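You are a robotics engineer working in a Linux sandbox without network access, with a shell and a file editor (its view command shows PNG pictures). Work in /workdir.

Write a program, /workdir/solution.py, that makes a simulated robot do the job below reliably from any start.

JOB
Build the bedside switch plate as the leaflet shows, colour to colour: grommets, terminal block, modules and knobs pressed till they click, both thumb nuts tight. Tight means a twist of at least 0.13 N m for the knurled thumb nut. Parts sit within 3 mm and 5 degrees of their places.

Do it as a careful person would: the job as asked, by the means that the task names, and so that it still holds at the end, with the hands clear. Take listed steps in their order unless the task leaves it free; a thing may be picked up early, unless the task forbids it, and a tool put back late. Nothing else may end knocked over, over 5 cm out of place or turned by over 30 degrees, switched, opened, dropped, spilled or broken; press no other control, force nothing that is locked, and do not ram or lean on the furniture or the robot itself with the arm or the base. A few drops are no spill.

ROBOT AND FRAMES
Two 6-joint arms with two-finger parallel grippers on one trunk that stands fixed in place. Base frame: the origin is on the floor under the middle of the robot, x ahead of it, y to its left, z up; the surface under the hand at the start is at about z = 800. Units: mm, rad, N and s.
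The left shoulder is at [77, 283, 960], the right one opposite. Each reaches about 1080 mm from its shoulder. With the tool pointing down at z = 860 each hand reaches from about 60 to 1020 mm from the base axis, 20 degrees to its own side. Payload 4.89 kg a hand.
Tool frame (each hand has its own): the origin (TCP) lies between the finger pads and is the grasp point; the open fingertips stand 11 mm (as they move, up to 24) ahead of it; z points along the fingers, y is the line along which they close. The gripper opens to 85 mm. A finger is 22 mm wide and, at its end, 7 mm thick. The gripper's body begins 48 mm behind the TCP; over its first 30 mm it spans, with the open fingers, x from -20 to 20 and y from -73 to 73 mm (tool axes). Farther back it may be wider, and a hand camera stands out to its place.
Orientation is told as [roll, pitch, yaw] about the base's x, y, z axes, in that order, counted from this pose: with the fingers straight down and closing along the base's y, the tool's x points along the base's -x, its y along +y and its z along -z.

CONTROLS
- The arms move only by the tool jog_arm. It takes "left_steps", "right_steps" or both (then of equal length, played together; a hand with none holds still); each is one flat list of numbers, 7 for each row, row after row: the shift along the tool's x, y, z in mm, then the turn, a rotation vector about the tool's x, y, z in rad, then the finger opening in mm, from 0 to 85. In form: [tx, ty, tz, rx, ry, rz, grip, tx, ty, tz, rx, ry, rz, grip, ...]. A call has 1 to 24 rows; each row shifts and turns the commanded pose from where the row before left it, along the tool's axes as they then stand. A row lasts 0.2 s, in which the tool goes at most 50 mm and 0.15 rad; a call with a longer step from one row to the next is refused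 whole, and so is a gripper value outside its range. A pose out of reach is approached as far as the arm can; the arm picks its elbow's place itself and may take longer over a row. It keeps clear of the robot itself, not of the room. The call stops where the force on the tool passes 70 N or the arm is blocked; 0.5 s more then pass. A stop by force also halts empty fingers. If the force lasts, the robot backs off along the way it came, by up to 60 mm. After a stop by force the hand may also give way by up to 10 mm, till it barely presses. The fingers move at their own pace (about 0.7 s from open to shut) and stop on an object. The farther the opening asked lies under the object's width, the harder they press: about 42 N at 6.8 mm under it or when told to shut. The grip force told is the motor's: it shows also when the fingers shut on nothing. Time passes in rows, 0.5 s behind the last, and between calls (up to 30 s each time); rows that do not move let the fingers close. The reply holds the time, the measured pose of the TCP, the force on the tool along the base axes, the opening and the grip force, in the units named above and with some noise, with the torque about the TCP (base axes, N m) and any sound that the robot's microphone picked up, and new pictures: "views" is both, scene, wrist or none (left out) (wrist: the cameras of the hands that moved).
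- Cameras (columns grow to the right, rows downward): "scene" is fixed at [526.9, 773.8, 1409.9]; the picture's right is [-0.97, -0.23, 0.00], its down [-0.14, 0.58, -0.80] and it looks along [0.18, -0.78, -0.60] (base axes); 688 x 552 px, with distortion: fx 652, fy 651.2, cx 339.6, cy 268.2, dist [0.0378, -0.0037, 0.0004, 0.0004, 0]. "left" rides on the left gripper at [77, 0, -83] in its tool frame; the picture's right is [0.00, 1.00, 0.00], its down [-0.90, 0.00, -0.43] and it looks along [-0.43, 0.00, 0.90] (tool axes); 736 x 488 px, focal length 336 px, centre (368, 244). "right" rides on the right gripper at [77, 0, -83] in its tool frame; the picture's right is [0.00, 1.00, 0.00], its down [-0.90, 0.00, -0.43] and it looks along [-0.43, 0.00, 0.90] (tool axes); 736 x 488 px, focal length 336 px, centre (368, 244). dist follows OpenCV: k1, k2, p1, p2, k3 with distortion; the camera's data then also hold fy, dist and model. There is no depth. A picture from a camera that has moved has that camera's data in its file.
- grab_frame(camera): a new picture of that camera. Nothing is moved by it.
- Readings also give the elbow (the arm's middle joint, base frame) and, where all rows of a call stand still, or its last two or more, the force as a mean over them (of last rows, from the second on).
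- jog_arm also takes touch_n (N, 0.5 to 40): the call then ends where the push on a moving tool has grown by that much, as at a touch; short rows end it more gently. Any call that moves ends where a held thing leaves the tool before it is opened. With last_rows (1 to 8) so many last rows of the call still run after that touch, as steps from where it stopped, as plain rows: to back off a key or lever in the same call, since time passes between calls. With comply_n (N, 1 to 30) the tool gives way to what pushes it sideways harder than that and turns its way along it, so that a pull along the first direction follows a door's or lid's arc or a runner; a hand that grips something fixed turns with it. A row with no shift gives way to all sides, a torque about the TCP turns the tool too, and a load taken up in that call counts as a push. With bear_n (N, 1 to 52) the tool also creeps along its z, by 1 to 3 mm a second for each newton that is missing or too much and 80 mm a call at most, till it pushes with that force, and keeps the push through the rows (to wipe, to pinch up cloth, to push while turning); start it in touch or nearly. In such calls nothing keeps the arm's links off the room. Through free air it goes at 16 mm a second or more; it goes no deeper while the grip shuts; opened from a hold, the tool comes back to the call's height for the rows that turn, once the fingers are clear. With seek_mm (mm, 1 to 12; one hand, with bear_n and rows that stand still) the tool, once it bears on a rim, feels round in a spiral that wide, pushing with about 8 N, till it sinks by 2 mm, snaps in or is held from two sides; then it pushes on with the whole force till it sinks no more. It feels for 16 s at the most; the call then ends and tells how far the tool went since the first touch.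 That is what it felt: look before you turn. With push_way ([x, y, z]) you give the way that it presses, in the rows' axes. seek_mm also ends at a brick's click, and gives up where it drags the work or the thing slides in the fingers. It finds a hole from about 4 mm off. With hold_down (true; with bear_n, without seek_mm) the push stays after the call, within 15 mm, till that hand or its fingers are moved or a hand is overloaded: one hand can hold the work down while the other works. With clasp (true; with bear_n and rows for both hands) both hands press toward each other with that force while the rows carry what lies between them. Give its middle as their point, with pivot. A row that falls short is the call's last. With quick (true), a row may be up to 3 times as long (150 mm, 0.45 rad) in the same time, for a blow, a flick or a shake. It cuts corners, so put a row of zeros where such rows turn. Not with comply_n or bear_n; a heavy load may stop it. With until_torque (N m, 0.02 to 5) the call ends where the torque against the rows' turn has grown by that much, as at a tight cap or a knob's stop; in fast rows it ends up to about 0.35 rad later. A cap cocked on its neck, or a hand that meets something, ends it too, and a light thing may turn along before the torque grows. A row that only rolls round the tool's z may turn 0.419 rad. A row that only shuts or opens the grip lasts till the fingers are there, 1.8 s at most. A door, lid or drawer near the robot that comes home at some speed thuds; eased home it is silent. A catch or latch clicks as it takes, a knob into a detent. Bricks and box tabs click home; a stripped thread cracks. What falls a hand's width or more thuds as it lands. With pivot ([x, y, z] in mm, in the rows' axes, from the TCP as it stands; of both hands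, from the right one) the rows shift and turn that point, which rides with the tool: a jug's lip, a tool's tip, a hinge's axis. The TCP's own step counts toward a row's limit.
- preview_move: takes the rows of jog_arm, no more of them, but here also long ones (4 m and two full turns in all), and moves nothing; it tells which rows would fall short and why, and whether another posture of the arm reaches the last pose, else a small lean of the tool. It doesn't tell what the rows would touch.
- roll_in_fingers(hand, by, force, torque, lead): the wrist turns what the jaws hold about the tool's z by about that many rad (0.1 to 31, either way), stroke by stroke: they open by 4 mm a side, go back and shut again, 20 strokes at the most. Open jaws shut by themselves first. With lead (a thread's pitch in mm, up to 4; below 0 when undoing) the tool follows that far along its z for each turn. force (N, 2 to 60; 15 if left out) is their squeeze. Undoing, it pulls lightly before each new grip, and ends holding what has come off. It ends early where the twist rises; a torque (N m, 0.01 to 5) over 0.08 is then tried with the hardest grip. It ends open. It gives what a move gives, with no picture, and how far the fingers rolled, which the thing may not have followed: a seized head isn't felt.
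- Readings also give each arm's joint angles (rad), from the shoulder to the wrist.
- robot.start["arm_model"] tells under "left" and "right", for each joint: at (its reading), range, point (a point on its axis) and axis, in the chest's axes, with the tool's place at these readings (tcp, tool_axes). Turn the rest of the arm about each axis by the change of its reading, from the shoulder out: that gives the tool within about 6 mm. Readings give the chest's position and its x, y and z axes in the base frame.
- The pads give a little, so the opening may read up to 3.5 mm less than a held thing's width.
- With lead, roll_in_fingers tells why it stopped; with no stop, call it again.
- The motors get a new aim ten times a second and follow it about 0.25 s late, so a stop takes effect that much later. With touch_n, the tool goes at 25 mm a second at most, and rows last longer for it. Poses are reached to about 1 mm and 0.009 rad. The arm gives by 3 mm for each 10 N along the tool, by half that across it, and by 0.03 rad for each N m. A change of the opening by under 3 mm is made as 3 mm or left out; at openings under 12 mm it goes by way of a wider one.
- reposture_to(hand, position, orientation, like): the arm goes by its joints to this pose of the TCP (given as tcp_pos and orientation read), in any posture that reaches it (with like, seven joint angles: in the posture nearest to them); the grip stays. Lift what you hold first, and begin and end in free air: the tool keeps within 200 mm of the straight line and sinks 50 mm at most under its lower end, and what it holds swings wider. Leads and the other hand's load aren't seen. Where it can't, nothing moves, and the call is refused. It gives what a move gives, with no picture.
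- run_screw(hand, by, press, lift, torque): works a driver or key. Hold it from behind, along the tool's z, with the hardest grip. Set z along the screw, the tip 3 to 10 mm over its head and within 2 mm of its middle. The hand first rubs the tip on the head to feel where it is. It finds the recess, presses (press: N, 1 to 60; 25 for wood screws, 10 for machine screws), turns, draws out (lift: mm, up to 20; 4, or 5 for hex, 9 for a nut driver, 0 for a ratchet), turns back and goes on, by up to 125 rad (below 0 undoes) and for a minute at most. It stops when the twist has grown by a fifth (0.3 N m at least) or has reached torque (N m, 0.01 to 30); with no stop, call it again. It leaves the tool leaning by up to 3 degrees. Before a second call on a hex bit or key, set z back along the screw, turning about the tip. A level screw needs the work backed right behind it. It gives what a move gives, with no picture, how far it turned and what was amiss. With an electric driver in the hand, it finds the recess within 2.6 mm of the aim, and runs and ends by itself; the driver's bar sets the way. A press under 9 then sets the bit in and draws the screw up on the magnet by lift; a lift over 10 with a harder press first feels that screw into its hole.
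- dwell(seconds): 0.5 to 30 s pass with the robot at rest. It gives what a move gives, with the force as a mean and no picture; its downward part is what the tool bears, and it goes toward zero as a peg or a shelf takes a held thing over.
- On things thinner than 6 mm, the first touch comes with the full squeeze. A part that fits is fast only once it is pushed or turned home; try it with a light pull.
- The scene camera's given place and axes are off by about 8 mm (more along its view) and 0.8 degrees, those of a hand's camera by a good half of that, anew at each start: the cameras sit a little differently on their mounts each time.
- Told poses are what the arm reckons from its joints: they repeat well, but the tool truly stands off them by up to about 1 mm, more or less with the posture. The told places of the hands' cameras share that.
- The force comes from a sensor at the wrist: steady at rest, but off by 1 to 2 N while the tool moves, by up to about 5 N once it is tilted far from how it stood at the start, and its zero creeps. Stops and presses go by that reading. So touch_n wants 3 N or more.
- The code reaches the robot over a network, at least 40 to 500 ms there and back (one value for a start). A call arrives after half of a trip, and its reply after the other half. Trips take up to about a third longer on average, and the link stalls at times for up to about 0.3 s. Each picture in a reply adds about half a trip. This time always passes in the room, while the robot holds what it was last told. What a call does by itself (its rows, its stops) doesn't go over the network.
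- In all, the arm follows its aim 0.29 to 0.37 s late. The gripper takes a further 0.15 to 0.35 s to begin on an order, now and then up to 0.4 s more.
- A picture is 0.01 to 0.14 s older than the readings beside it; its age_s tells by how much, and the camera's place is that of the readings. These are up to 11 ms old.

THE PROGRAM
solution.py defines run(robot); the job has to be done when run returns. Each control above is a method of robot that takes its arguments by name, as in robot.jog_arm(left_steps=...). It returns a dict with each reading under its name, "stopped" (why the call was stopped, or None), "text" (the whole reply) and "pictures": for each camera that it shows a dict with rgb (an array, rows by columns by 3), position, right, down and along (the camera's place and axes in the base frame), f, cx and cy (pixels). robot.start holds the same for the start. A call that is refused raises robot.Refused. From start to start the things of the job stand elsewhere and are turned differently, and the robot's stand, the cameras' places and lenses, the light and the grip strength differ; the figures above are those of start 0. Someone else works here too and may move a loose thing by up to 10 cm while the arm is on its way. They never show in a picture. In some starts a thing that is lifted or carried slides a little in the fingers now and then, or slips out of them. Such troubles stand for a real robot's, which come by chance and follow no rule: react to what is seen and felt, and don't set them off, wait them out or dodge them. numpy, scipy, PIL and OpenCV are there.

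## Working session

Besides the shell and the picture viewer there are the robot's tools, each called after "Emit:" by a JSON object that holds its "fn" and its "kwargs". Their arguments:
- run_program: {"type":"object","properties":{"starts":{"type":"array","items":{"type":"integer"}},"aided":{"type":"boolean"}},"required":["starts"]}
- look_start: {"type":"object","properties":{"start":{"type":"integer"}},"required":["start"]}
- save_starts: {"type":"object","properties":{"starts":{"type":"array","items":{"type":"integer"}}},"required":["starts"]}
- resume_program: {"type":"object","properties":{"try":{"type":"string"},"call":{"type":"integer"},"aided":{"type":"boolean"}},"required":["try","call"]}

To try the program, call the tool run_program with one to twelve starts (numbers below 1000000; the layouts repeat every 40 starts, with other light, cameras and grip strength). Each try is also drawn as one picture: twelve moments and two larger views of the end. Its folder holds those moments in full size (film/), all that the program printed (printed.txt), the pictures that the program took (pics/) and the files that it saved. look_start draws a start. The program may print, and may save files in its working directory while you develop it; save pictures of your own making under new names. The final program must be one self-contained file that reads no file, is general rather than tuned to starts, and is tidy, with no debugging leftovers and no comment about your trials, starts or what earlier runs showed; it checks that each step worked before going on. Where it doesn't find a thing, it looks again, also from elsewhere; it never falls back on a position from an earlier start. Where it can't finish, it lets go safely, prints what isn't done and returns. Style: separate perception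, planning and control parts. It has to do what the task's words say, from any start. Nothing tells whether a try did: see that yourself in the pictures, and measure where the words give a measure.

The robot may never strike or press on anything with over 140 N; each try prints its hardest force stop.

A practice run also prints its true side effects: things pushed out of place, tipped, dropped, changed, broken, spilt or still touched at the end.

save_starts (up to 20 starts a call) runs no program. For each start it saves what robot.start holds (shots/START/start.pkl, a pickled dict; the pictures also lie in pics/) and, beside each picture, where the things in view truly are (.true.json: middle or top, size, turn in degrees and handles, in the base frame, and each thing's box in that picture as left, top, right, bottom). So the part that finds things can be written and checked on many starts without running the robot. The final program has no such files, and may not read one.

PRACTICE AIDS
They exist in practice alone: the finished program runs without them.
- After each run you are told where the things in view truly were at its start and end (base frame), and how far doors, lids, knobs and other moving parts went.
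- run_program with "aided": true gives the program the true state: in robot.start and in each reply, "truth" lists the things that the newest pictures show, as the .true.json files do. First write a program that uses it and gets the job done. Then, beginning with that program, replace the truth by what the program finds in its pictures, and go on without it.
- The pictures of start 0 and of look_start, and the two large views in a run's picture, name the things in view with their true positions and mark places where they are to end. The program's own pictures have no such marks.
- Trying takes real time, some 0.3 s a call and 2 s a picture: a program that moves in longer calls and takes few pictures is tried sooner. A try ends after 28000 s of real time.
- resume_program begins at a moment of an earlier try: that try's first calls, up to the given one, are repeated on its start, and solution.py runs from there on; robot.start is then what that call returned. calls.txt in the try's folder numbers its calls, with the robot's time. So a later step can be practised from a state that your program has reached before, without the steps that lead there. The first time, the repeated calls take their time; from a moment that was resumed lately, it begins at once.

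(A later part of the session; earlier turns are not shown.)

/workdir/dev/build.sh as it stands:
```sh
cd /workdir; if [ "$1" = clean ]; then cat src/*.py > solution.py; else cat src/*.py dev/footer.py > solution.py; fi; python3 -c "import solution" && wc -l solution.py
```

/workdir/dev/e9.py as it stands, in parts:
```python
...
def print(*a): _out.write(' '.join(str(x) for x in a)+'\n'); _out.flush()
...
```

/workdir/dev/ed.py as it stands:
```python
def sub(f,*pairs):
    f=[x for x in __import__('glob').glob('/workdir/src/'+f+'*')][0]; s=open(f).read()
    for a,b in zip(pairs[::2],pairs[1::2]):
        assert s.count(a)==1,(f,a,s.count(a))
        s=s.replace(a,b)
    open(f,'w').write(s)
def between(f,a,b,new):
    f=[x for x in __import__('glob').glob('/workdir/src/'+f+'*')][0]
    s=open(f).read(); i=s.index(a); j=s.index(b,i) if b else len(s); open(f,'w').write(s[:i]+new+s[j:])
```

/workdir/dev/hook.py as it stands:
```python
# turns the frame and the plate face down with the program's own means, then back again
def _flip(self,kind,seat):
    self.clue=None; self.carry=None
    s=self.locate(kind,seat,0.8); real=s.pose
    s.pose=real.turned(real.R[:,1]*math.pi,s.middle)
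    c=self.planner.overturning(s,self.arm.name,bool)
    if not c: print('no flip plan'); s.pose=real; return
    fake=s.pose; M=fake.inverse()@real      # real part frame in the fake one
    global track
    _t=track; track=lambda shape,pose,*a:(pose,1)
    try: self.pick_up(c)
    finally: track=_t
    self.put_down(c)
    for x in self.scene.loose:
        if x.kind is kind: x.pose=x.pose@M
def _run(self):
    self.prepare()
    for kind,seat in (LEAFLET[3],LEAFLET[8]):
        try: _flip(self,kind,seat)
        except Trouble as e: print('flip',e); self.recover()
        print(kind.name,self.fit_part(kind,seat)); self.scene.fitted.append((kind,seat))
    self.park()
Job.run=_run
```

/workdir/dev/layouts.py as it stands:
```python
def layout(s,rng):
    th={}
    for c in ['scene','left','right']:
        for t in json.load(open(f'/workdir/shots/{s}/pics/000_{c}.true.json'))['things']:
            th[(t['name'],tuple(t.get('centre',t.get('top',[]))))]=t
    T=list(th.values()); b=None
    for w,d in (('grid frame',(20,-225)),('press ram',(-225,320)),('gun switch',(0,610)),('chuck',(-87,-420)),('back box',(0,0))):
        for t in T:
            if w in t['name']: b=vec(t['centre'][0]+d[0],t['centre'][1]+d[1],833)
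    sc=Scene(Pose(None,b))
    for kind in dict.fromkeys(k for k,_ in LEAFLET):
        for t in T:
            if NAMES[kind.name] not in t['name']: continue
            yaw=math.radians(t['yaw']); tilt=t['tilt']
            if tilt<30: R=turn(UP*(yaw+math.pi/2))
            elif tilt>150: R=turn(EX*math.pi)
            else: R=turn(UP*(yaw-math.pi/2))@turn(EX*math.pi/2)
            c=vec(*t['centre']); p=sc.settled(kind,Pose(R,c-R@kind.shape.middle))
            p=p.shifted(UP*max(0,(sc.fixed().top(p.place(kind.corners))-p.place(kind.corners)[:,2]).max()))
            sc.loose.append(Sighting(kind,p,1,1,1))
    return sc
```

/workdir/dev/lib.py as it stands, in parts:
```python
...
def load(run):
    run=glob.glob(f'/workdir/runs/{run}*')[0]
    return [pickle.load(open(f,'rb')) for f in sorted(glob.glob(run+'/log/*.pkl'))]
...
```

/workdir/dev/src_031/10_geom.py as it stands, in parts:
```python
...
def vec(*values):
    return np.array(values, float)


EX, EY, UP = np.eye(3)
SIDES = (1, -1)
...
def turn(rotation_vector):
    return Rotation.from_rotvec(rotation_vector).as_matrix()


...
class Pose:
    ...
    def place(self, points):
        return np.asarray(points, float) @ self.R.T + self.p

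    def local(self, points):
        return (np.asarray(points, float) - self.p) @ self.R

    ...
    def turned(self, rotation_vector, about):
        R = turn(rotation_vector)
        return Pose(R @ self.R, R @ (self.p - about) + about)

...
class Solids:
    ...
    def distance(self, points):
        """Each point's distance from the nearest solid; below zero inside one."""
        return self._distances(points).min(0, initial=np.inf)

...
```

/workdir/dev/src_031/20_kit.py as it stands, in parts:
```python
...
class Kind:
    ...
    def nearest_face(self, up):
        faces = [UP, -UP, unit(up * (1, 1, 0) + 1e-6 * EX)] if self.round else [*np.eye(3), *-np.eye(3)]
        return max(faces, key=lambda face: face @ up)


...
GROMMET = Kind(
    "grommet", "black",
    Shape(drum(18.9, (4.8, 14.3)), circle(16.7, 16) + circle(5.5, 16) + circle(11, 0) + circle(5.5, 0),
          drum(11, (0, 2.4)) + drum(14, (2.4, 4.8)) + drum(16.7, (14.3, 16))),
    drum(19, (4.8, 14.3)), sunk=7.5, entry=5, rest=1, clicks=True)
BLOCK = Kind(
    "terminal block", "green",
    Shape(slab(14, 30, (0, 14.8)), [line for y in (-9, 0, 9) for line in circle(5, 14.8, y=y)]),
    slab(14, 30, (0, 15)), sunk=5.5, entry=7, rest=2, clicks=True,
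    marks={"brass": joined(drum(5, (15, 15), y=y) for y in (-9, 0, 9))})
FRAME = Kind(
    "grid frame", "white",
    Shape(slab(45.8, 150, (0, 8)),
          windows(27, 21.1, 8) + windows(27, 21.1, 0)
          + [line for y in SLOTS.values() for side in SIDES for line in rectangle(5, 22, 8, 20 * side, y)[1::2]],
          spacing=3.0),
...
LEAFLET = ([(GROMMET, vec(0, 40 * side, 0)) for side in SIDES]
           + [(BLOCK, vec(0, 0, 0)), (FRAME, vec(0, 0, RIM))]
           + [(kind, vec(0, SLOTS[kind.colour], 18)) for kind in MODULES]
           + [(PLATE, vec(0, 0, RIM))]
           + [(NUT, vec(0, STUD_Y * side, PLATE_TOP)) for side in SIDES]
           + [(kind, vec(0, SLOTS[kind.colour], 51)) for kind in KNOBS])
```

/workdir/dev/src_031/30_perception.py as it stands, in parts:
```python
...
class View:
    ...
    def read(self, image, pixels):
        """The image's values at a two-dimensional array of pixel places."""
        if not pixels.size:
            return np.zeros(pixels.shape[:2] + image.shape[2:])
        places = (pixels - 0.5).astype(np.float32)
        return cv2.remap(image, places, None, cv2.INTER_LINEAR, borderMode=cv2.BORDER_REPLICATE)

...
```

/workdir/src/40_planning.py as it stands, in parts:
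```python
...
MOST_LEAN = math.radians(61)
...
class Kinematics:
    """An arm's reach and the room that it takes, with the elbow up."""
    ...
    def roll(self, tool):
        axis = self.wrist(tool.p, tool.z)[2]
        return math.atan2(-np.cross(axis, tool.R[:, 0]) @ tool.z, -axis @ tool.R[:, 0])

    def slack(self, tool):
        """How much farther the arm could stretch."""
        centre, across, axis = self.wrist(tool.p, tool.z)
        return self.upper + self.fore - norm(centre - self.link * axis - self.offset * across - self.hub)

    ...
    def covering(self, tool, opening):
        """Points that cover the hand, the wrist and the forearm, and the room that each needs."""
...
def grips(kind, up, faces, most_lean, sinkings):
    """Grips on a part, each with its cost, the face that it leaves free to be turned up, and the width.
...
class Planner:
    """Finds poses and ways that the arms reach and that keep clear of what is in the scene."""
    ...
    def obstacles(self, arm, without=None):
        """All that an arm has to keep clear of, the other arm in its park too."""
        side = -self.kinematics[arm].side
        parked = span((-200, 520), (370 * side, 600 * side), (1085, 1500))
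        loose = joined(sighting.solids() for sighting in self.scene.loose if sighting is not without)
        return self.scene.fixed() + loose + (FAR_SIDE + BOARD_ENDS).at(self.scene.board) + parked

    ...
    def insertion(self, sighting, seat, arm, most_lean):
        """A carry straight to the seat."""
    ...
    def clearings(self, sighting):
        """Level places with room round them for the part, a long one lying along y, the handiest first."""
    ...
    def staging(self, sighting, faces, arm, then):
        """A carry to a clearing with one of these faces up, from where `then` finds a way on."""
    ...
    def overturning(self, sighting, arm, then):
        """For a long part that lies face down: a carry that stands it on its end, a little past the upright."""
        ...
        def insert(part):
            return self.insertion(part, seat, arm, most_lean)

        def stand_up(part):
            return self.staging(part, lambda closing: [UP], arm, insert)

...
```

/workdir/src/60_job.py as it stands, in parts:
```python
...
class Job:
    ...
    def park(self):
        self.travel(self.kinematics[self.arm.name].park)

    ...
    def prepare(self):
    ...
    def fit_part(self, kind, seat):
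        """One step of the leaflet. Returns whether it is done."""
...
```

Emit:
{"fn": "run_program", "kwargs": {"starts": [42,43], "aided": true}}

```text
start 42: the program ran to its end; ended at 342 s after 141 calls; force stops 0; side effects: none; picture: runs/032_start42/film.png
truly, at the start (base frame, mm): grey grid frame middle [680.0, 265.0, 816.0], turned -90.0 degrees; brass faceplate middle [775.0, 265.0, 824.0], turned -90.0 degrees; rubber cable grommet middle [610.0, 195.0, 820.0], turned -90.0 degrees; rubber cable grommet middle [610.0, 245.0, 820.0], turned -90.0 degrees; earth terminal block middle [628.0, 307.0, 819.0], turned -113.0 degrees; rocker switch module middle [702.0, -330.0, 820.0], turned -101.0 degrees; red dimmer module middle [837.0, -91.0, 824.0], turned 178.0 degrees; blue dimmer module middle [584.0, -85.0, 824.0], turned 140.0 degrees; charger module middle [732.0, -114.0, 824.0], turned -13.0 degrees; knurled thumb nut middle [794.0, -302.0, 819.0], turned 150.0 degrees; red dimmer knob middle [678.0, -228.0, 820.0], turned -84.0 degrees; knurled thumb nut middle [594.0, -298.0, 819.0], turned -59.0 degrees; blue dimmer knob middle [637.0, -173.0, 820.0], turned 29.0 degrees; mounted steel back box middle [700.0, 40.0, 851.0], turned -90.0 degrees; switch kit board middle [710.0, 40.0, 810.0], turned -90.0 degrees; drill driver chuck middle [787.0, 460.0, 1007.0], turned to -0.0 degrees (shut 0.0, open 360.0)
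truly, at the end (base frame, mm): grey grid frame middle [701.0, 40.0, 862.0], turned -90.0 degrees; brass faceplate middle [700.0, 40.0, 870.0], turned -90.0 degrees; rubber cable grommet middle [610.0, 195.0, 820.0], turned -90.0 degrees; rubber cable grommet middle [610.0, 245.0, 820.0], turned -90.0 degrees; earth terminal block middle [628.0, 307.0, 819.0], turned -113.0 degrees; rocker switch module middle [702.0, -330.0, 820.0], turned -101.0 degrees; red dimmer module middle [837.0, -91.0, 824.0], turned 178.0 degrees; blue dimmer module middle [584.0, -85.0, 824.0], turned 140.0 degrees; charger module middle [732.0, -114.0, 824.0], turned -13.0 degrees; knurled thumb nut middle [794.0, -302.0, 819.0], turned 150.0 degrees; red dimmer knob middle [678.0, -228.0, 820.0], turned -84.0 degrees; knurled thumb nut middle [594.0, -298.0, 819.0], turned -59.0 degrees; blue dimmer knob middle [637.0, -173.0, 820.0], turned 29.0 degrees; glue gun switch middle [700.0, -570.0, 949.0], turned to -8.0 degrees (shut -8.0, open 8.0); glue gun trigger middle [691.0, -555.0, 885.0], slid to -0.0 (shut 0.0, open 12.0); socket tester middle [650.0, -743.0, 940.0], turned 180.0 degrees
truly, parts that move: drill driver chuck turns from 0 (shut) to 360 (open) degrees: -0 at the start, -0 to -0 on the way, -0 at the end; glue gun switch turns from -8 (shut) to 8 (open) degrees: -8 at the start, -8 to -8 on the way, -8 at the end; drill driver direction switch slides from 0 (shut) to 8 (open) mm: 0 at the start, 0 to 0 on the way, 0 at the end; drill driver trigger slides from 0 (shut) to 8 (open) mm: -0 at the start, -0 to -0 on the way, -0 at the end; drill driver battery release button slides from 0 (shut) to 4 (open) mm: -0 at the start, -0 to -0 on the way, -0 at the end; arbor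 press ram slides from 0 (shut) to 40 (open) mm: -0 at the start, -0 to -0 on the way, -0 at the end; fluted dowel slides from 0 (shut) to 25 (open) mm: 0 at the start, 0 to 0 on the way, 0 at the end; laser level switch turns from -8 (shut) to 8 (open) degrees: -8 at the start, -8 to -8 on the way, -8 at the end
no flip plan
grid frame True
flip the fingers missed the part
faceplate True
t 342 calls 142 1:the fingers missed the part

start 43: the program ran to its end; ended at 364 s after 170 calls; force stops 0; side effects: none; picture: runs/032_start43/film.png
truly, at the start (base frame, mm): grey grid frame middle [730.0, 215.0, 816.0], turned -90.0 degrees; brass faceplate middle [828.0, 240.0, 824.0], turned 92.0 degrees; rubber cable grommet middle [656.0, 197.0, 820.0], turned -103.0 degrees; rubber cable grommet middle [668.0, 80.0, 820.0], turned -29.0 degrees; earth terminal block middle [660.0, 255.0, 819.0], turned -90.0 degrees; rocker switch module middle [872.0, -266.0, 824.0], turned -80.0 degrees; red dimmer module middle [849.0, 57.0, 824.0], turned -118.0 degrees; blue dimmer module middle [832.0, -320.0, 824.0], turned -100.0 degrees; charger module middle [852.0, -171.0, 824.0], turned 57.0 degrees; knurled thumb nut middle [754.0, -260.0, 819.0], turned 83.0 degrees; red dimmer knob middle [680.0, -235.0, 820.0], turned -110.0 degrees; knurled thumb nut middle [647.0, -312.0, 819.0], turned -107.0 degrees; blue dimmer knob middle [585.0, -245.0, 808.0], turned -23.0 degrees; drill driver chuck middle [837.0, 410.0, 1007.0], turned to -0.0 degrees (shut 0.0, open 360.0); mounted steel back box middle [750.0, -10.0, 851.0], turned -90.0 degrees; switch kit board middle [760.0, -10.0, 810.0], turned -90.0 degrees
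truly, at the end (base frame, mm): grey grid frame middle [751.0, -11.0, 862.0], turned -90.0 degrees; brass faceplate middle [751.0, -10.0, 870.0], turned 90.0 degrees; rubber cable grommet middle [656.0, 197.0, 820.0], turned -103.0 degrees; rubber cable grommet middle [668.0, 80.0, 820.0], turned -29.0 degrees; earth terminal block middle [660.0, 255.0, 819.0], turned -90.0 degrees; rocker switch module middle [872.0, -266.0, 824.0], turned -80.0 degrees; red dimmer module middle [849.0, 57.0, 824.0], turned -118.0 degrees; blue dimmer module middle [832.0, -320.0, 824.0], turned -100.0 degrees; charger module middle [852.0, -171.0, 824.0], turned 57.0 degrees; knurled thumb nut middle [754.0, -260.0, 819.0], turned 83.0 degrees; red dimmer knob middle [680.0, -235.0, 820.0], turned -110.0 degrees; knurled thumb nut middle [647.0, -312.0, 819.0], turned -107.0 degrees; blue dimmer knob middle [585.0, -245.0, 808.0], turned -23.0 degrees; glue gun switch middle [750.0, -620.0, 949.0], turned to -8.0 degrees (shut -8.0, open 8.0)
truly, parts that move: drill driver chuck turns from 0 (shut) to 360 (open) degrees: -0 at the start, -0 to -0 on the way, -0 at the end; drill driver trigger slides from 0 (shut) to 8 (open) mm: -0 at the start, -0 to -0 on the way, -0 at the end; glue gun switch turns from -8 (shut) to 8 (open) degrees: -8 at the start, -8 to -8 on the way, -8 at the end; drill driver direction switch slides from 0 (shut) to 8 (open) mm: 0 at the start, 0 to 0 on the way, 0 at the end; drill driver battery release button slides from 0 (shut) to 4 (open) mm: -0 at the start, -0 to -0 on the way, -0 at the end; arbor press ram slides from 0 (shut) to 40 (open) mm: -0 at the start, -0 to -0 on the way, -0 at the end; fluted dowel slides from 0 (shut) to 25 (open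) mm: 0 at the start, 0 to 0 on the way, 0 at the end
no flip plan
grid frame True
faceplate True
t 364 calls 171
```

```bash
cd /workdir; n=$(grep -n "LOCATE faceplate" runs/032_start42/out.txt | head -1 | cut -d: -f1); sed -n "$n,\$p" runs/032_start42/out.txt | head -30 | cut -c1-180; echo; n=$(grep -n "LOCATE faceplate" runs/032_start43/out.txt | head -1 | cut -d: -f1); sed -n "$n,\$p" runs/032_start43/out.txt | head -90 | cut -c1-180
```

```text
 236.2 #92  LOCATE faceplate [ 0.  0. 25.] 0.80
 236.2 #92    plan => Carry(left faceplate lean 0 w 56/72 -> [700.  40. 858.] lean 0 final grip [ 0.  49.9 26.7]) (0.4s)
 236.2 #92    INSPECT faceplate      [775. 265. 824.] sc 1.14 e 0.66 f 0.79 tilt   0 (  0) d [0.2 0.4 0.4] 
 241.9 #93      . L 7  [790.8, 275.0, 954.4] w 85.3   
 246.9 #95      . L 15  [767.0, 281.2, 954.8] w 85.3   
 246.9 #96      update => None (1.5s)
 246.9 #96          faceplate      [775. 265. 825.] sc 1.15 e 0.70 f 0.73 tilt   0 (  0) d [0.3 0.  0.6] 
 246.9 #96    inspect => faceplate      [775. 265. 825.] sc 1.15 e 0.70 f 0.73 tilt   0 (  0) d [0.3 0.  0.6]  
 246.9 #96  locate => faceplate      [775. 265. 825.] sc 1.15 e 0.70 f 0.73 tilt   0 (  0) d [0.3 0.  0.6]  
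 246.9 #96  PICK_UP Carry(left faceplate lean 53 w 56/72 -> [746. 339. 890.] lean 53  grip [ 0.  68.  -1.4])
 252.2 #97    . L 9  [775.5, 197.5, 892.8] w 72.4   
 253.4 #98    . L 1  [775.5, 197.0, 873.3] w 72.4   
 256.6 #100   . L 7 {'touch_n': 6} [775.7, 197.2, 838.5] w 72.4   
 258.0 #101   . L 1 {'touch_n': 6} [775.7, 197.2, 836.8] w 72.4 F [-0.9 -2.   1.5]  
 259.7 #102   . L 1  [775.7, 197.2, 837.0] w 48.3 F [-0.8 -2.1  1.3]  
 261.6 #103   . L 1  [775.7, 197.2, 837.0] w 72.4 F [-0.8 -2.1  1.4]  
 261.6 #103 TROUBLE in pick_up : the fingers missed the part
 261.6 #103 RECOVER
 261.6 #103   LET_GO 72.00
 262.9 #104     . L 1  [775.7, 197.2, 837.0] w 72.4 F [-0.9 -2.1  1.3]  
 264.4 #105     . L 2  [775.5, 197.4, 873.2] w 72.4   
 264.4 #105 FIT_PART faceplate [ 0.  0. 25.]
 264.4 #105   LOCATE faceplate [ 0.  0. 25.] 0.80
 264.4 #105     plan => Carry(left faceplate lean 53 w 56/72 -> [746. 339. 890.] lean 53  grip [ 0.  68.  -1.4]) (0.6s)
 264.4 #105     INSPECT faceplate      [775. 265. 825.] sc 1.15 e 0.70 f 0.73 tilt 180 (  0) d [ 88.3 -33.    0.6] BAD
 266.9 #106       . L 1  [775.5, 197.2, 892.8] w 85.3   
 269.8 #107       . L 9  [766.8, 280.1, 955.0] w 85.3   
 274.7 #109       . L 15  [790.9, 274.3, 954.9] w 85.3   
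 274.7 #110       update => None (1.9s)
 274.7 #110           faceplate      [687. 297. 824.] sc 1.21 e 0.80 f 0.68 tilt   0 (  0) d [-0.1 -0.7 -0.2] 

 208.8 #93  LOCATE faceplate [ 0.  0. 25.] 0.80
 208.8 #93    plan => Carry(left faceplate lean 8 w 56/72 -> [751. -11. 859.] lean 7 final grip [  0.  -52.1  27.6]) (0.9s)
 208.8 #93    INSPECT faceplate      [830. 239. 825.] sc 1.29 e 0.81 f 0.79 tilt   0 (  0) d [ 1.9 -1.4  1. ] 
 214.5 #94      . L 8  [845.1, 247.8, 955.5] w 85.1   
 218.9 #96      . L 15  [820.7, 254.0, 955.7] w 85.1   
 218.9 #97      update => None (1.5s)
 218.9 #97          faceplate      [829. 239. 824.] sc 1.27 e 0.86 f 0.71 tilt   1 (  0) d [ 1.5 -1.   0.5] 
 218.9 #97    inspect => faceplate      [829. 239. 824.] sc 1.27 e 0.86 f 0.71 tilt   1 (  0) d [ 1.5 -1.   0.5]  
 218.9 #97  locate => faceplate      [829. 239. 824.] sc 1.27 e 0.86 f 0.71 tilt   1 (  0) d [ 1.5 -1.   0.5]  
 218.9 #97  PICK_UP Carry(left faceplate lean 53 w 56/72 -> [537.  51. 877.] lean 53  grip [  0.  -67.4   1. ])
 223.6 #98    . L 9  [830.8, 171.9, 894.1] w 72.5   
 224.6 #99    . L 1  [830.7, 171.8, 871.1] w 72.5   
 227.2 #101   . L 7 {'touch_n': 6} [831.3, 171.5, 836.0] w 72.5 F [ 1.1 -0.8  2.9]  
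 228.2 #102   . L 1 {'touch_n': 6} [831.3, 171.7, 835.1] w 72.5 F [ 1.  -0.3  2.6]  
 230.3 #103   . L 1  [831.2, 171.7, 835.0] w 56.0 F [ 0.  -1.5  4.3]  
 231.5 #104   . L 2 {'touch_n': 12} [831.3, 171.8, 842.5] w 56.0   
 231.5 #104 PUT_DOWN Carry(left faceplate lean 53 w 56/72 -> [537.  51. 877.] lean 53  grip [  0.  -67.5   0.8])
 233.0 #105   . L 3  [831.3, 171.9, 893.5] w 56.0   
 238.2 #106   . L 22  [537.6, 67.3, 1007.7] w 56.0 F [ 0.9 -0.4 -2.9]  
 239.3 #107   . L 1  [536.7, 68.0, 987.2] w 56.0 F [ 0.9 -0.6 -2.8]  
 241.7 #108   . L 8 {'touch_n': 4.5} [537.6, 68.3, 950.9] w 56.0 F [ 2.  -1.1 -3.8]  
 243.8 #109   . L 9 {'touch_n': 4} [537.6, 68.2, 942.7] w 56.0   | stopped in row 7 (left hand): the force on the tool changed by as much as was asked; the commanded pose now lies 
 249.7 #110   . L 24 {'touch_n': 30} [537.9, 161.6, 869.0] w 56.0   
 252.2 #111   . L 8 {'touch_n': 30} [537.3, 170.9, 827.2] w 56.0   
 252.2 #111   LET_GO 72.00
 253.6 #112     . L 1  [537.1, 170.8, 826.9] w 72.5   
 255.1 #113     . L 3  [537.6, 170.5, 878.4] w 72.5   
 255.1 #113 FIT_PART faceplate [ 0.  0. 25.]
 255.1 #113   LOCATE faceplate [ 0.  0. 25.] 0.80
 255.1 #113     plan => Carry(left faceplate lean 60 w 56/72 -> [537.  51. 877.] lean 45  grip [ 0.  65.7  2.4]) (0.2s)
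 255.1 #113     INSPECT faceplate      [537. 110. 812.] sc 1.00 e 1.00 f 1.00 tilt 180 (  0) d [-290.8 -129.9  -12. ] BAD
 257.0 #114       . L 4  [537.0, 127.3, 941.9] w 85.1   
 261.2 #116       . L 15  [555.8, 110.2, 941.5] w 85.1   
 261.2 #117       update => None (2.1s)
 261.2 #117           faceplate      [538. 125. 812.] sc 1.12 e 0.78 f 0.60 tilt 180 (  0) d [-289.9 -115.4  -11.5] BAD
 261.2 #117     inspect => faceplate      [538. 125. 812.] sc 1.12 e 0.78 f 0.60 tilt 180 (  0) d [-289.9 -115.4  -11.5] BAD 
 261.2 #117   locate => faceplate      [538. 125. 812.] sc 1.12 e 0.78 f 0.60 tilt 180 (  0) d [-289.9 -115.4  -11.5] BAD 
 261.2 #117   plan => Carry(left faceplate lean 60 w 56/72 -> [537.  51. 877.] lean 45  grip [ 0.  65.7  2.4]) (0.2s)
 261.2 #117   PICK_UP Carry(left faceplate lean 60 w 56/72 -> [537.  51. 877.] lean 45  grip [ 0.  65.7  2.4])
 268.0 #118     . L 16  [536.7, 58.4, 881.6] w 72.5   
 269.0 #119     . L 1  [537.4, 59.2, 856.9] w 72.5 F [ 1.  -0.8  2.4]  
 269.0 #120     track => (P[537.8 123.8 824.3] r[-179.9    0.6   -0.7], 0.75) (0.0s)
 271.6 #121     . L 7 {'touch_n': 6} [537.3, 58.7, 822.5] w 72.5   
 272.6 #122     . L 1 {'touch_n': 6} [536.9, 57.8, 821.6] w 72.5   
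 273.6 #123     . L 1 {'touch_n': 6} [536.9, 57.8, 821.6] w 72.5   
 274.7 #124     . L 1 {'touch_n': 6} [537.1, 58.6, 821.6] w 72.5   
 276.8 #125     . L 1  [537.2, 58.5, 821.8] w 56.0   
 278.1 #126     . L 2 {'touch_n': 12} [537.5, 58.5, 828.9] w 56.0   
 278.1 #126   PUT_DOWN Carry(left faceplate lean 60 w 56/72 -> [537.  51. 877.] lean 45  grip [ 0.  65.4  2. ])
 279.6 #127     . L 3  [536.8, 58.0, 886.4] w 56.0   
 285.3 #128     . L 24  [536.9, 65.1, 1008.1] w 56.0   
 286.3 #129     . L 1  [537.0, 65.4, 1005.5] w 56.0 F [ 1.  -1.1 -2.4]  
 287.4 #130     . L 1  [537.4, 65.8, 985.7] w 56.0 F [ 1.1 -0.5 -2.3]  
 289.8 #131     . L 8 {'touch_n': 4.5} [537.6, 65.3, 949.7] w 56.0 F [ 1.  -0.4 -2.4]  
 291.9 #132     . L 9 {'touch_n': 4} [537.1, 66.1, 941.7] w 56.0   | stopped in row 7 (left hand): the force on the tool changed by as much as was asked; the commanded pose now lie
 297.5 #133     . L 24 {'touch_n': 30} [537.9, 156.6, 870.3] w 56.0 F [ 0.  -0.6  3.9]  
 300.1 #134     . L 8 {'touch_n': 30} [537.7, 164.9, 828.3] w 56.0 F [-0.1  0.9  3.6]  
 300.1 #134     LET_GO 72.00
 302.1 #135       . L 1  [537.6, 165.0, 828.1] w 72.5   
 303.5 #136       . L 3  [537.5, 164.3, 878.5] w 72.5   
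 303.5 #136   LOCATE faceplate [ 0.  0. 25.] 0.80
 303.5 #136     plan => Carry(left faceplate lean 0 w 56/72 -> [751. -11. 859.] lean 0 final grip [ 0.   0.  26.7]) (0.1s)
 303.5 #136     INSPECT faceplate      [537. 110. 812.] sc 1.00 e 1.00 f 1.00 tilt   0 (  0) d [-290.8 -129.9  -12. ] BAD
 305.1 #137       . L 3  [536.7, 127.3, 941.1] w 85.1   
 309.4 #139       . L 15  [554.7, 109.9, 941.1] w 85.1   
 309.4 #140       update => None (1.7s)
 309.4 #140           faceplate      [539. 109. 812.] sc 1.25 e 0.84 f 0.66 tilt   0 (  0) d [ 1.5 -0.5  0. ] 
 309.4 #140     inspect => faceplate      [539. 109. 812.] sc 1.25 e 0.84 f 0.66 tilt   0 (  0) d [ 1.5 -0.5  0. ]  
 309.4 #140   locate => faceplate      [539. 109. 812.] sc 1.25 e 0.84 f 0.66 tilt   0 (  0) d [ 1.5 -0.5  0. ]  
 309.4 #140   plan => Carry(left faceplate lean 0 w 56/72 -> [751. -11. 859.] lean 0 final grip [ 0.   0.  26.7]) (0.1s)
 309.4 #140   PICK_UP Carry(left faceplate lean 0 w 56/72 -> [751. -11. 859.] lean 0 final grip [ 0.   0.  26.7])
 315.4 #141     . L 15  [538.1, 107.7, 878.0] w 72.5   
 316.6 #142     . L 1  [538.7, 108.6, 861.2] w 72.5   
 316.6 #143     track => (P[538.6 108.2 800.7] r[-0.  -0.1 -0.4], 0.79) (0.0s)
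 319.1 #144     . L 7 {'touch_n': 6} [538.9, 108.5, 828.2] w 72.5   
 320.2 #145     . L 1 {'touch_n': 6} [538.7, 108.5, 827.0] w 72.5   
 322.3 #146     . L 1  [538.4, 107.8, 827.3] w 56.0 F [-1.5  0.1  7.3]  
 323.8 #147     . L 3 {'touch_n': 12} [538.8, 108.8, 834.4] w 56.0   
 323.8 #147   INSERT Carry(left faceplate lean 0 w 56/72 -> [751. -11. 859.] lean 0 final grip [ 0.  -0.5 27. ])
 325.2 #148     . L 3  [538.7, 108.8, 891.7] w 56.0   
 328.5 #149     . L 12  [751.0, -11.2, 932.2] w 56.0   
 328.5 #149     LINE_UP Carry(left faceplate lean 0 w 56/72 -> [751. -11. 859.] lean 0 final grip [ 0.  -0.5 27. ]) P[ 0.  0. 25.] r[0.  0.2 0. ]
 328.5 #150       track => (P[751.6 -11.8 906.1] r[ 0.  -0.  -0.8], 0.72) (0.0s)
 328.5 #150       track => (P[751.2 -11.2 833.9] r[ 0.  -0.2 -0.4], 0.79) (0.1s)
 329.9 #151       . L 1 {'touch_n': 6} [750.1, -10.9, 932.8] w 56.0   
 331.0 #152       . L 1 {'touch_n': 6} [750.2, -10.9, 932.7] w 56.0   
 331.0 #152     line_up => P[751.1 -11.2 858.9] r[ 0.   0.  -0.4] 
 331.0 #152        grip P[-0.2  0.3 26.9] r[-126.8 -127.5    0.2] box P[751.2 -11.2 833.8] r[-0.  -0.2 -0.4] [([750.0, -10.0, 851.0], 0)]
 332.8 #153     . L 5 {'touch_n': 6} [750.4, -11.0, 911.9] w 56.0   
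 332.8 #153     LINE_UP Carry(left faceplate lean 0 w 56/72 -> [751. -11. 859.] lean 0 final grip [-0.3  0.3 26.9]) P[ 0.  0. 25.] r[0.  0.2 0. ]
```

```bash
cd /workdir; export OMP_NUM_THREADS=1; cat > /tmp/w.py <<'EOF'
exec(open('/workdir/dev/lib.py').read()); exec(open('/workdir/dev/layouts.py').read())
st=pickle.load(open('/workdir/shots/0/start.pkl','rb'))
K={h:Kinematics(st['arm_model'][h],vec(*st['chest position'])) for h in ('left','right')}
for lay in (0,2):
  sc=layout(lay,np.random.default_rng(2)); pl=Planner(sc,K); kind=FRAME
  sc.loose=[s for s in sc.loose if s.kind not in (GROMMET,BLOCK)]
  si=[x for x in sc.loose if x.kind is kind][0]; si.pose=si.pose.turned(si.pose.R[:,1]*math.pi,si.middle)
  faces=[turn(EX*side*math.radians(105))@-UP for side in SIDES]
  print(sc.board.local(si.middle), [sc.board.local(p)[:2].round().tolist() for p in pl.clearings(si)])
  for cost,g,face,w in grips(kind,si.pose.R[2],lambda c:faces,MOST_LEAN,[0]):
    if g.place(UP*20)[1]*np.sign(face[1])<47: continue
    tool=si.pose@g; k=K['left']; P,r=k.covering(tool,w+16); d=pl.obstacles('left',si).distance(P)-r
    print(round(cost,2),g.place(UP*20),face,round(k.slack(tool)),round(k.roll(tool),1),d.min().round(1),tool.local(P[d.argmin()]))
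EOF
python3 /tmp/w.py
```

```text
[-20. 225. -17.] [[-45.0, 240.0], [-215.0, 120.0], [-215.0, 30.0], [-215.0, 210.0], [-215.0, 300.0], [-215.0, -60.0], [-215.0, -150.0], [-215.0, -300.0]]
5.03 [  0.   -51.37  -3.72] [ 0.   -0.97  0.26] 141 -2.2 -38.7 [ 80.24   0.   -90.22]
5.17 [  0.   -52.35  -3.09] [ 0.   -0.97  0.26] 155 -2.1 -39.5 [ 80.24   0.   -90.22]
5.37 [  0.   -54.33  -2.47] [ 0.   -0.97  0.26] 167 -2.0 -31.0 [ 80.24  -0.   -90.22]
5.37 [ 0.   54.33 -2.47] [0.   0.97 0.26] 234 -1.0 -50.0 [   0.     -0.   -242.09]
5.17 [ 0.   52.35 -3.09] [0.   0.97 0.26] 226 -0.9 -50.0 [  -0.     -0.   -242.09]
5.03 [ 0.   51.37 -3.72] [0.   0.97 0.26] 215 -0.8 -50.0 [  -0.     -0.   -242.09]
5.03 [ 0.   51.37 -3.72] [0.   0.97 0.26] 215 2.3 -50.0 [   0.      0.   -242.09]
5.17 [ 0.   52.35 -3.09] [0.   0.97 0.26] 226 2.2 -50.0 [   0.      0.   -242.09]
5.37 [ 0.   54.33 -2.47] [0.   0.97 0.26] 234 2.1 -50.0 [  -0.      0.   -242.09]
5.37 [  0.   -54.33  -2.47] [ 0.   -0.97  0.26] 167 1.2 -4.2 [-47.  17. -77.]
5.17 [  0.   -52.35  -3.09] [ 0.   -0.97  0.26] 155 1.1 -2.9 [  -0.    0. -150.]
5.03 [  0.   -51.37  -3.72] [ 0.   -0.97  0.26] 141 0.9 -12.0 [-58. -17. -77.]
[-20. 225. -17.] [[-45.0, 240.0], [-215.0, 120.0], [-215.0, 30.0], [-215.0, 210.0], [-215.0, 300.0], [-215.0, -60.0], [-215.0, -150.0], [-215.0, -240.0]]
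5.03 [  0.   -51.37  -3.72] [ 0.   -0.97  0.26] 151 -2.3 -38.7 [ 80.24   0.   -90.22]
5.17 [  0.   -52.35  -3.09] [ 0.   -0.97  0.26] 168 -2.2 -39.5 [ 80.24   0.   -90.22]
5.37 [  0.   -54.33  -2.47] [ 0.   -0.97  0.26] 182 -2.1 -31.0 [ 80.24  -0.   -90.22]
5.37 [ 0.   54.33 -2.47] [0.   0.97 0.26] 294 -1.1 -50.0 [   0.     -0.   -242.09]
5.17 [ 0.   52.35 -3.09] [0.   0.97 0.26] 288 -1.0 -50.0 [  -0.     -0.   -242.09]
5.03 [ 0.   51.37 -3.72] [0.   0.97 0.26] 279 -0.9 -50.0 [  -0.     -0.   -242.09]
5.03 [ 0.   51.37 -3.72] [0.   0.97 0.26] 279 2.3 -50.0 [   0.      0.   -242.09]
5.17 [ 0.   52.35 -3.09] [0.   0.97 0.26] 288 2.2 -50.0 [   0.      0.   -242.09]
5.37 [ 0.   54.33 -2.47] [0.   0.97 0.26] 294 2.0 -50.0 [  -0.      0.   -242.09]
5.37 [  0.   -54.33  -2.47] [ 0.   -0.97  0.26] 182 1.1 -4.2 [-47.  17. -77.]
5.17 [  0.   -52.35  -3.09] [ 0.   -0.97  0.26] 168 1.0 -2.9 [  -0.    0. -150.]
5.03 [  0.   -51.37  -3.72] [ 0.   -0.97  0.26] 151 0.8 -12.0 [-58. -17. -77.]
```

```bash
cd /workdir; export OMP_NUM_THREADS=1; cat > /tmp/e.py <<'EOF'
exec(open('/workdir/dev/ed.py').read())
between('40','        def sides(closing):',None,'''        def overturn(part):
            return self.overturning(part, arm, insert)

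        def sides(closing):
            return [] if closing[2] else [np.cross(closing, UP) * side for side in SIDES]

        carry = insert(sighting) or stand_up(sighting) or self.insertion(sighting, seat, arm, 0.55)
        resting = kind.nearest_face(sighting.pose.R[2])
        if carry or kind.long and abs(resting[2]) < 0.5:
            return carry
        if kind.long and resting[2] < 0:
            return overturn(sighting) or self.staging(sighting, lambda closing: [resting], arm, overturn)
        if resting[2] < 0.5:
            carry = self.staging(sighting, sides, arm, stand_up)
        return carry or self.staging(sighting, lambda closing: [resting], arm, bool)
''')
EOF
python3 /tmp/e.py
timeout 550 python3 dev/t35.py $(seq 0 2 38) > /tmp/a.txt 2>&1 & timeout 550 python3 dev/t35.py $(seq 1 2 39) > /tmp/b.txt; wait; sort -n /tmp/a.txt /tmp/b.txt
```

```text
0 [750.  90.] 3s max 1.5 grif:L L60/45O[-215.  120.] L facf:L53/53O[-45. 240.] L 
1 [850.  40.] 4s max 1.6 grif:L L60/45O[-215.  120.] L facf:L L60/45O[-215.   90.] L 
2 [700.  40.] 3s max 1.4 grif:L L60/45O[-215.  120.] L facf:L53/53O[-215.   90.] L 
3 [750. -10.] 3s max 1.5 grif:L L60/45O[-215.  120.] L facf:L53/53O[-45. 240.] L 
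4 [850. -60.] 1s max 0.6 grif:R45/60O[-215.    0.] R facf:R45/60O[-215.   90.] R 
5 [750. -10.] 5s max 1.5 grif:L L60/45O[-215.  120.] L facf:L L60/45O[-215.   90.] L 
6 [800.  90.] 3s max 1.4 grif:L L60/45O[-215.  120.] L facf:L53/53O[-45. 240.] L 
7 [800. -10.] 3s max 1.6 grif:L L60/45O[-215.   90.] L facf:R45/60O[-215.   90.] R 
8 [700.  40.] 3s max 1.4 grif:L L60/45O[-215.  120.] L facf:L60/45tO[-215.  120.] L 
9 [850. 140.] 3s max 1.3 grif:L L60/45O[-215.  120.] L facf:L45/60O[-215.   90.] L 
10 [800. 140.] 3s max 1.3 grif:L L60/45O[-215.  120.] L facf:L53/53O[-45. 240.] L 
11 [750. -10.] 3s max 1.6 grif:L L60/45O[-215.  120.] L facf:L53/53O[-45. 240.] L 
12 [800.  90.] 3s max 1.4 grif:L L60/45O[-215.  120.] L facf:L53/53O[-45. 240.] L 
13 [850.  40.] 4s max 1.6 grif:L L60/45O[-215.  120.] L facf:L L60/45O[-215.   90.] L 
14 [800.  40.] 3s max 1.5 grif:L L60/45O[-215.  120.] L facf:L45/60O[-215.   90.] L 
15 [900.  90.] 8s max 1.2 grif:L L60/45O[-215.  120.] L facf:Sl(0,80) Sl(-15,37) Sl(0,80) Sl(-57,57) L L60/45O[-215.   90.] L 
16 [700. -10.] 3s max 1.5 grif:L L60/45O[-215.  120.] L facf:L53/53O[-215.   90.] L 
17 [700.  40.] 3s max 1.5 grif:L L60/45O[-215.  120.] L facf:L53/53O[-215.   90.] L 
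18 [850. -10.] 4s max 1.5 grif:L L60/45O[-215.  120.] R facf:L L60/45O[-215.   90.] R 
19 [700. 140.] 5s max 1.5 grif:L L60/45O[-215.   90.] L facf:Lt L60/45O[-215.   90.] L 
20 [800.  40.] 3s max 1.5 grif:L L60/45O[-215.  120.] L facf:L45/60O[-215.   90.] L 
21 [750.  90.] 3s max 1.5 grif:L L60/45O[-215.  120.] L facf:L53/53O[-45. 240.] L 
22 [850.  40.] 4s max 1.6 grif:L L60/45O[-215.  120.] L facf:L L60/45O[-215.   90.] L 
23 [750.  40.] 3s max 1.5 grif:L L60/45O[-215.  120.] L facf:L53/53O[-45. 240.] L 
24 [750.  90.] 5s max 1.7 grif:L L60/45O[-215.  120.] L facf:L8/8 L60/45O[-215.  120.] L 
25 [800. -10.] 5s max 1.6 grif:L L60/45O[-215.  120.] L facf:L8/8 L60/45O[-215.   60.] L 
26 [800. 140.] 2s max 1.2 grif:L L60/45O[-215.  120.] L facf:L53/53O[-45. 240.] L 
27 [800. -10.] 3s max 1.6 grif:L L60/45O[-215.  120.] L facf:R45/60O[-215.   90.] R 
28 [700.  40.] 2s max 0.7 grif:L45/60O[-215.  120.] L facf:L45/60O[-215.   90.] L 
29 [700.  90.] 3s max 1.5 grif:L L60/45O[-215.   90.] L facf:L53/53O[-215.   90.] L 
30 [750.  90.] 3s max 1.5 grif:L L60/45O[-215.  120.] L facf:L53/53O[-45. 240.] L 
31 [850. -60.] 1s max 0.6 grif:R45/60O[-215.    0.] R facf:L60/45O[-45. 240.] L8/8 
32 [800.  90.] 3s max 1.4 grif:L L60/45O[-215.  120.] L facf:L53/53O[-45. 240.] L 
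33 [750.  90.] 3s max 1.5 grif:L L60/45O[-215.  120.] L facf:L53/53O[-45. 240.] L 
34 [800. -10.] 3s max 1.7 grif:L L60/45O[-215.  120.] L facf:R45/60O[-215.   90.] R 
35 [800.  40.] 3s max 1.5 grif:L L60/45O[-215.  120.] L facf:L45/60O[-215.   90.] L 
36 [600. 140.] 3s max 1.5 grif:L L60/45O[-215.  120.] L facf:L53/53O[ 45. 240.] L 
37 [800.  90.] 3s max 1.4 grif:L L60/45O[-215.  120.] L facf:L45/60O[-215.  120.] L 
38 [850.  40.] 4s max 1.6 grif:L L60/45O[-215.  120.] L facf:L15/15 L60/45O[-215.   90.] L 
39 [800. 140.] 3s max 1.2 grif:L L60/45O[-215.  120.] L facf:L53/53O[-45. 240.] L 
```

```bash
cd /workdir; cat > dev/fliponly.py <<'EOF'
# turns the frame and the plate face down with the program's own means, then back again
_done=set(); _loc=Job.locate; _put=Job.put_down; _pick=Job.pick_up
def locate(self,kind,seat,least):
    s=_loc(self,kind,seat,least)
    if s and kind not in _done: s.pose=s.pose.turned(s.pose.R[:,1]*math.pi,s.middle)
    return s
def put_down(self,carry):
    if carry.overturned: _done.add(carry.kind)
    return _put(self,carry)
Job.locate,Job.put_down=locate,put_down
def _run(self):
    self.prepare()
    for kind,seat in (LEAFLET[3],LEAFLET[8]):
        print(kind.name,self.fit_part(kind,seat)); self.scene.fitted.append((kind,seat))
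    self.park()
Job.run=_run
EOF
cp dev/fliponly.py dev/hook.py; bash dev/build.sh
```

```text
2174 solution.py
```

Emit:
{"fn": "run_program", "kwargs": {"starts": [43,76,71], "aided": true}}

```text
start 43: the program ran to its end; ended at 441 s after 202 calls; force stops 0; side effects: none; picture: runs/033_start43/film.png
truly, at the start (base frame, mm): grey grid frame middle [730.0, 215.0, 816.0], turned -90.0 degrees; brass faceplate middle [828.0, 240.0, 824.0], turned 92.0 degrees; rubber cable grommet middle [656.0, 197.0, 820.0], turned -103.0 degrees; rubber cable grommet middle [668.0, 80.0, 820.0], turned -29.0 degrees; earth terminal block middle [660.0, 255.0, 819.0], turned -90.0 degrees; rocker switch module middle [872.0, -266.0, 824.0], turned -80.0 degrees; red dimmer module middle [849.0, 57.0, 824.0], turned -118.0 degrees; blue dimmer module middle [832.0, -320.0, 824.0], turned -100.0 degrees; charger module middle [852.0, -171.0, 824.0], turned 57.0 degrees; knurled thumb nut middle [754.0, -260.0, 819.0], turned 83.0 degrees; red dimmer knob middle [680.0, -235.0, 820.0], turned -110.0 degrees; knurled thumb nut middle [647.0, -312.0, 819.0], turned -107.0 degrees; blue dimmer knob middle [585.0, -245.0, 808.0], turned -23.0 degrees; drill driver chuck middle [837.0, 410.0, 1007.0], turned to -0.0 degrees (shut 0.0, open 360.0); mounted steel back box middle [750.0, -10.0, 851.0], turned -90.0 degrees; switch kit board middle [760.0, -10.0, 810.0], turned -90.0 degrees
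truly, at the end (base frame, mm): grey grid frame middle [750.0, -10.0, 862.0], turned -90.0 degrees; brass faceplate middle [750.0, -11.0, 870.0], turned 90.0 degrees; rubber cable grommet middle [656.0, 197.0, 820.0], turned -103.0 degrees; rubber cable grommet middle [668.0, 80.0, 820.0], turned -29.0 degrees; earth terminal block middle [660.0, 255.0, 819.0], turned -90.0 degrees; rocker switch module middle [872.0, -266.0, 824.0], turned -80.0 degrees; red dimmer module middle [849.0, 57.0, 824.0], turned -118.0 degrees; blue dimmer module middle [832.0, -320.0, 824.0], turned -100.0 degrees; charger module middle [852.0, -171.0, 824.0], turned 57.0 degrees; knurled thumb nut middle [754.0, -260.0, 819.0], turned 83.0 degrees; red dimmer knob middle [680.0, -235.0, 820.0], turned -110.0 degrees; knurled thumb nut middle [647.0, -312.0, 819.0], turned -107.0 degrees; blue dimmer knob middle [585.0, -245.0, 808.0], turned -23.0 degrees; glue gun switch middle [750.0, -620.0, 949.0], turned to -8.0 degrees (shut -8.0, open 8.0)
truly, parts that move: drill driver chuck turns from 0 (shut) to 360 (open) degrees: -0 at the start, -0 to -0 on the way, -0 at the end; drill driver trigger slides from 0 (shut) to 8 (open) mm: -0 at the start, -0 to -0 on the way, -0 at the end; glue gun switch turns from -8 (shut) to 8 (open) degrees: -8 at the start, -8 to -8 on the way, -8 at the end; drill driver direction switch slides from 0 (shut) to 8 (open) mm: 0 at the start, 0 to 0 on the way, 0 at the end; drill driver battery release button slides from 0 (shut) to 4 (open) mm: -0 at the start, -0 to -0 on the way, -0 at the end; arbor press ram slides from 0 (shut) to 40 (open) mm: -0 at the start, -0 to -0 on the way, -0 at the end; fluted dowel slides from 0 (shut) to 25 (open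) mm: 0 at the start, 0 to 0 on the way, 0 at the end
grid frame True
faceplate True
t 441 calls 203 0:the part slipped from the fingers

start 76: the program ran to its end; ended at 509 s after 235 calls; force stops 0; side effects: none; picture: runs/033_start76/film.png
truly, at the start (base frame, mm): grey grid frame middle [580.0, 365.0, 816.0], turned -90.0 degrees; brass faceplate middle [675.0, 365.0, 824.0], turned -90.0 degrees; rubber cable grommet middle [508.0, 239.0, 820.0], turned -142.0 degrees; rubber cable grommet middle [514.0, 196.0, 820.0], turned -123.0 degrees; earth terminal block middle [510.0, 405.0, 819.0], turned -90.0 degrees; rocker switch module middle [683.0, -191.0, 824.0], turned -168.0 degrees; red dimmer module middle [718.0, 128.0, 824.0], turned -23.0 degrees; blue dimmer module middle [476.0, 27.0, 824.0], turned -116.0 degrees; charger module middle [718.0, 15.0, 824.0], turned 146.0 degrees; knurled thumb nut middle [749.0, -202.0, 819.0], turned -115.0 degrees; red dimmer knob middle [582.0, -41.0, 820.0], turned 48.0 degrees; knurled thumb nut middle [454.0, -126.0, 807.0], turned -91.0 degrees; blue dimmer knob middle [591.0, -218.0, 820.0], turned 13.0 degrees; drill driver chuck middle [687.0, 560.0, 1007.0], turned to -0.0 degrees (shut 0.0, open 360.0); arbor press ram middle [825.0, -180.0, 990.0], slid to -0.0 (shut 0.0, open 40.0); fluted dowel middle [825.0, -180.0, 882.0], slid to 0.0 (shut 0.0, open 25.0)
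truly, at the end (base frame, mm): grey grid frame middle [600.0, 139.0, 862.0], turned -90.0 degrees; brass faceplate middle [600.0, 140.0, 870.0], turned 90.0 degrees; rubber cable grommet middle [508.0, 239.0, 820.0], turned -142.0 degrees; rubber cable grommet middle [514.0, 196.0, 820.0], turned -123.0 degrees; earth terminal block middle [510.0, 405.0, 819.0], turned -90.0 degrees; red dimmer module middle [718.0, 128.0, 824.0], turned -23.0 degrees; blue dimmer module middle [476.0, 27.0, 824.0], turned -116.0 degrees; charger module middle [718.0, 15.0, 824.0], turned 146.0 degrees; red dimmer knob middle [582.0, -41.0, 820.0], turned 48.0 degrees; knurled thumb nut middle [454.0, -126.0, 807.0], turned -91.0 degrees; blue dimmer knob middle [591.0, -218.0, 820.0], turned 13.0 degrees; glue gun switch middle [600.0, -470.0, 949.0], turned to -8.0 degrees (shut -8.0, open 8.0); socket tester middle [550.0, -643.0, 940.0], turned 180.0 degrees; glue gun trigger middle [591.0, -455.0, 885.0], slid to -0.0 (shut 0.0, open 12.0); glue gun middle [586.0, -446.0, 873.0], turned -150.0 degrees; glue stick middle [646.0, -549.0, 925.0], turned -150.0 degrees
truly, parts that move: drill driver chuck turns from 0 (shut) to 360 (open) degrees: -0 at the start, -0 to -0 on the way, -0 at the end; arbor press ram slides from 0 (shut) to 40 (open) mm: -0 at the start, -0 to -0 on the way, -0 at the end; fluted dowel slides from 0 (shut) to 25 (open) mm: 0 at the start, 0 to 0 on the way, 0 at the end; laser level switch turns from -8 (shut) to 8 (open) degrees: -8 at the start, -8 to -8 on the way, -8 at the end; glue gun trigger slides from 0 (shut) to 12 (open) mm: -0 at the start, -0 to -0 on the way, -0 at the end; drill driver battery release button slides from 0 (shut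) to 4 (open) mm: -0 at the start, -0 to -0 on the way, -0 at the end; glue gun switch turns from -8 (shut) to 8 (open) degrees: -8 at the start, -8 to -8 on the way, -8 at the end
grid frame True
faceplate True
t 509 calls 236 0:the part is no longer where it was

start 71: the program ran to its end; ended at 504 s after 204 calls; force stops 0; side effects: none; picture: runs/033_start71/film.png
truly, at the start (base frame, mm): grey grid frame middle [960.0, -40.0, 816.0], turned -92.0 degrees; brass faceplate middle [906.0, 185.0, 824.0], turned 38.0 degrees; rubber cable grommet middle [799.0, 81.0, 820.0], turned 124.0 degrees; rubber cable grommet middle [799.0, 149.0, 820.0], turned 136.0 degrees; earth terminal block middle [759.0, 31.0, 819.0], turned 11.0 degrees; rocker switch module middle [758.0, -180.0, 824.0], turned -49.0 degrees; red dimmer module middle [951.0, -203.0, 824.0], turned 72.0 degrees; blue dimmer module middle [919.0, -277.0, 824.0], turned 179.0 degrees; charger module middle [894.0, -207.0, 824.0], turned -59.0 degrees; knurled thumb nut middle [870.0, -396.0, 819.0], turned -54.0 degrees; red dimmer knob middle [759.0, -357.0, 820.0], turned -85.0 degrees; knurled thumb nut middle [672.0, -294.0, 807.0], turned -34.0 degrees; blue dimmer knob middle [697.0, -328.0, 811.0], turned 98.0 degrees
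truly, at the end (base frame, mm): grey grid frame middle [850.0, -60.0, 862.0], turned -90.0 degrees; brass faceplate middle [850.0, -59.0, 870.0], turned 90.0 degrees; rubber cable grommet middle [799.0, 81.0, 820.0], turned 124.0 degrees; rubber cable grommet middle [799.0, 149.0, 820.0], turned 136.0 degrees; earth terminal block middle [759.0, 31.0, 819.0], turned 11.0 degrees; rocker switch module middle [758.0, -180.0, 824.0], turned -49.0 degrees; red dimmer module middle [951.0, -203.0, 824.0], turned 72.0 degrees; blue dimmer module middle [919.0, -277.0, 824.0], turned 179.0 degrees; charger module middle [894.0, -207.0, 824.0], turned -59.0 degrees; knurled thumb nut middle [870.0, -396.0, 819.0], turned -54.0 degrees; red dimmer knob middle [759.0, -357.0, 820.0], turned -85.0 degrees; knurled thumb nut middle [672.0, -294.0, 807.0], turned -34.0 degrees; blue dimmer knob middle [697.0, -328.0, 811.0], turned 98.0 degrees
truly, parts that move: drill driver chuck turns from 0 (shut) to 360 (open) degrees: -0 at the start, -0 to -0 on the way, -0 at the end; drill driver battery release button slides from 0 (shut) to 4 (open) mm: -0 at the start, -0 to -0 on the way, -0 at the end; arbor press ram slides from 0 (shut) to 40 (open) mm: -0 at the start, -0 to -0 on the way, -0 at the end; fluted dowel slides from 0 (shut) to 25 (open) mm: 0 at the start, 0 to 0 on the way, 0 at the end; glue gun switch turns from -8 (shut) to 8 (open) degrees: -8 at the start, -8 to -8 on the way, -8 at the end; glue gun trigger slides from 0 (shut) to 12 (open) mm: -0 at the start, -0 to -0 on the way, -0 at the end
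grid frame True
faceplate True
t 503 calls 205
```

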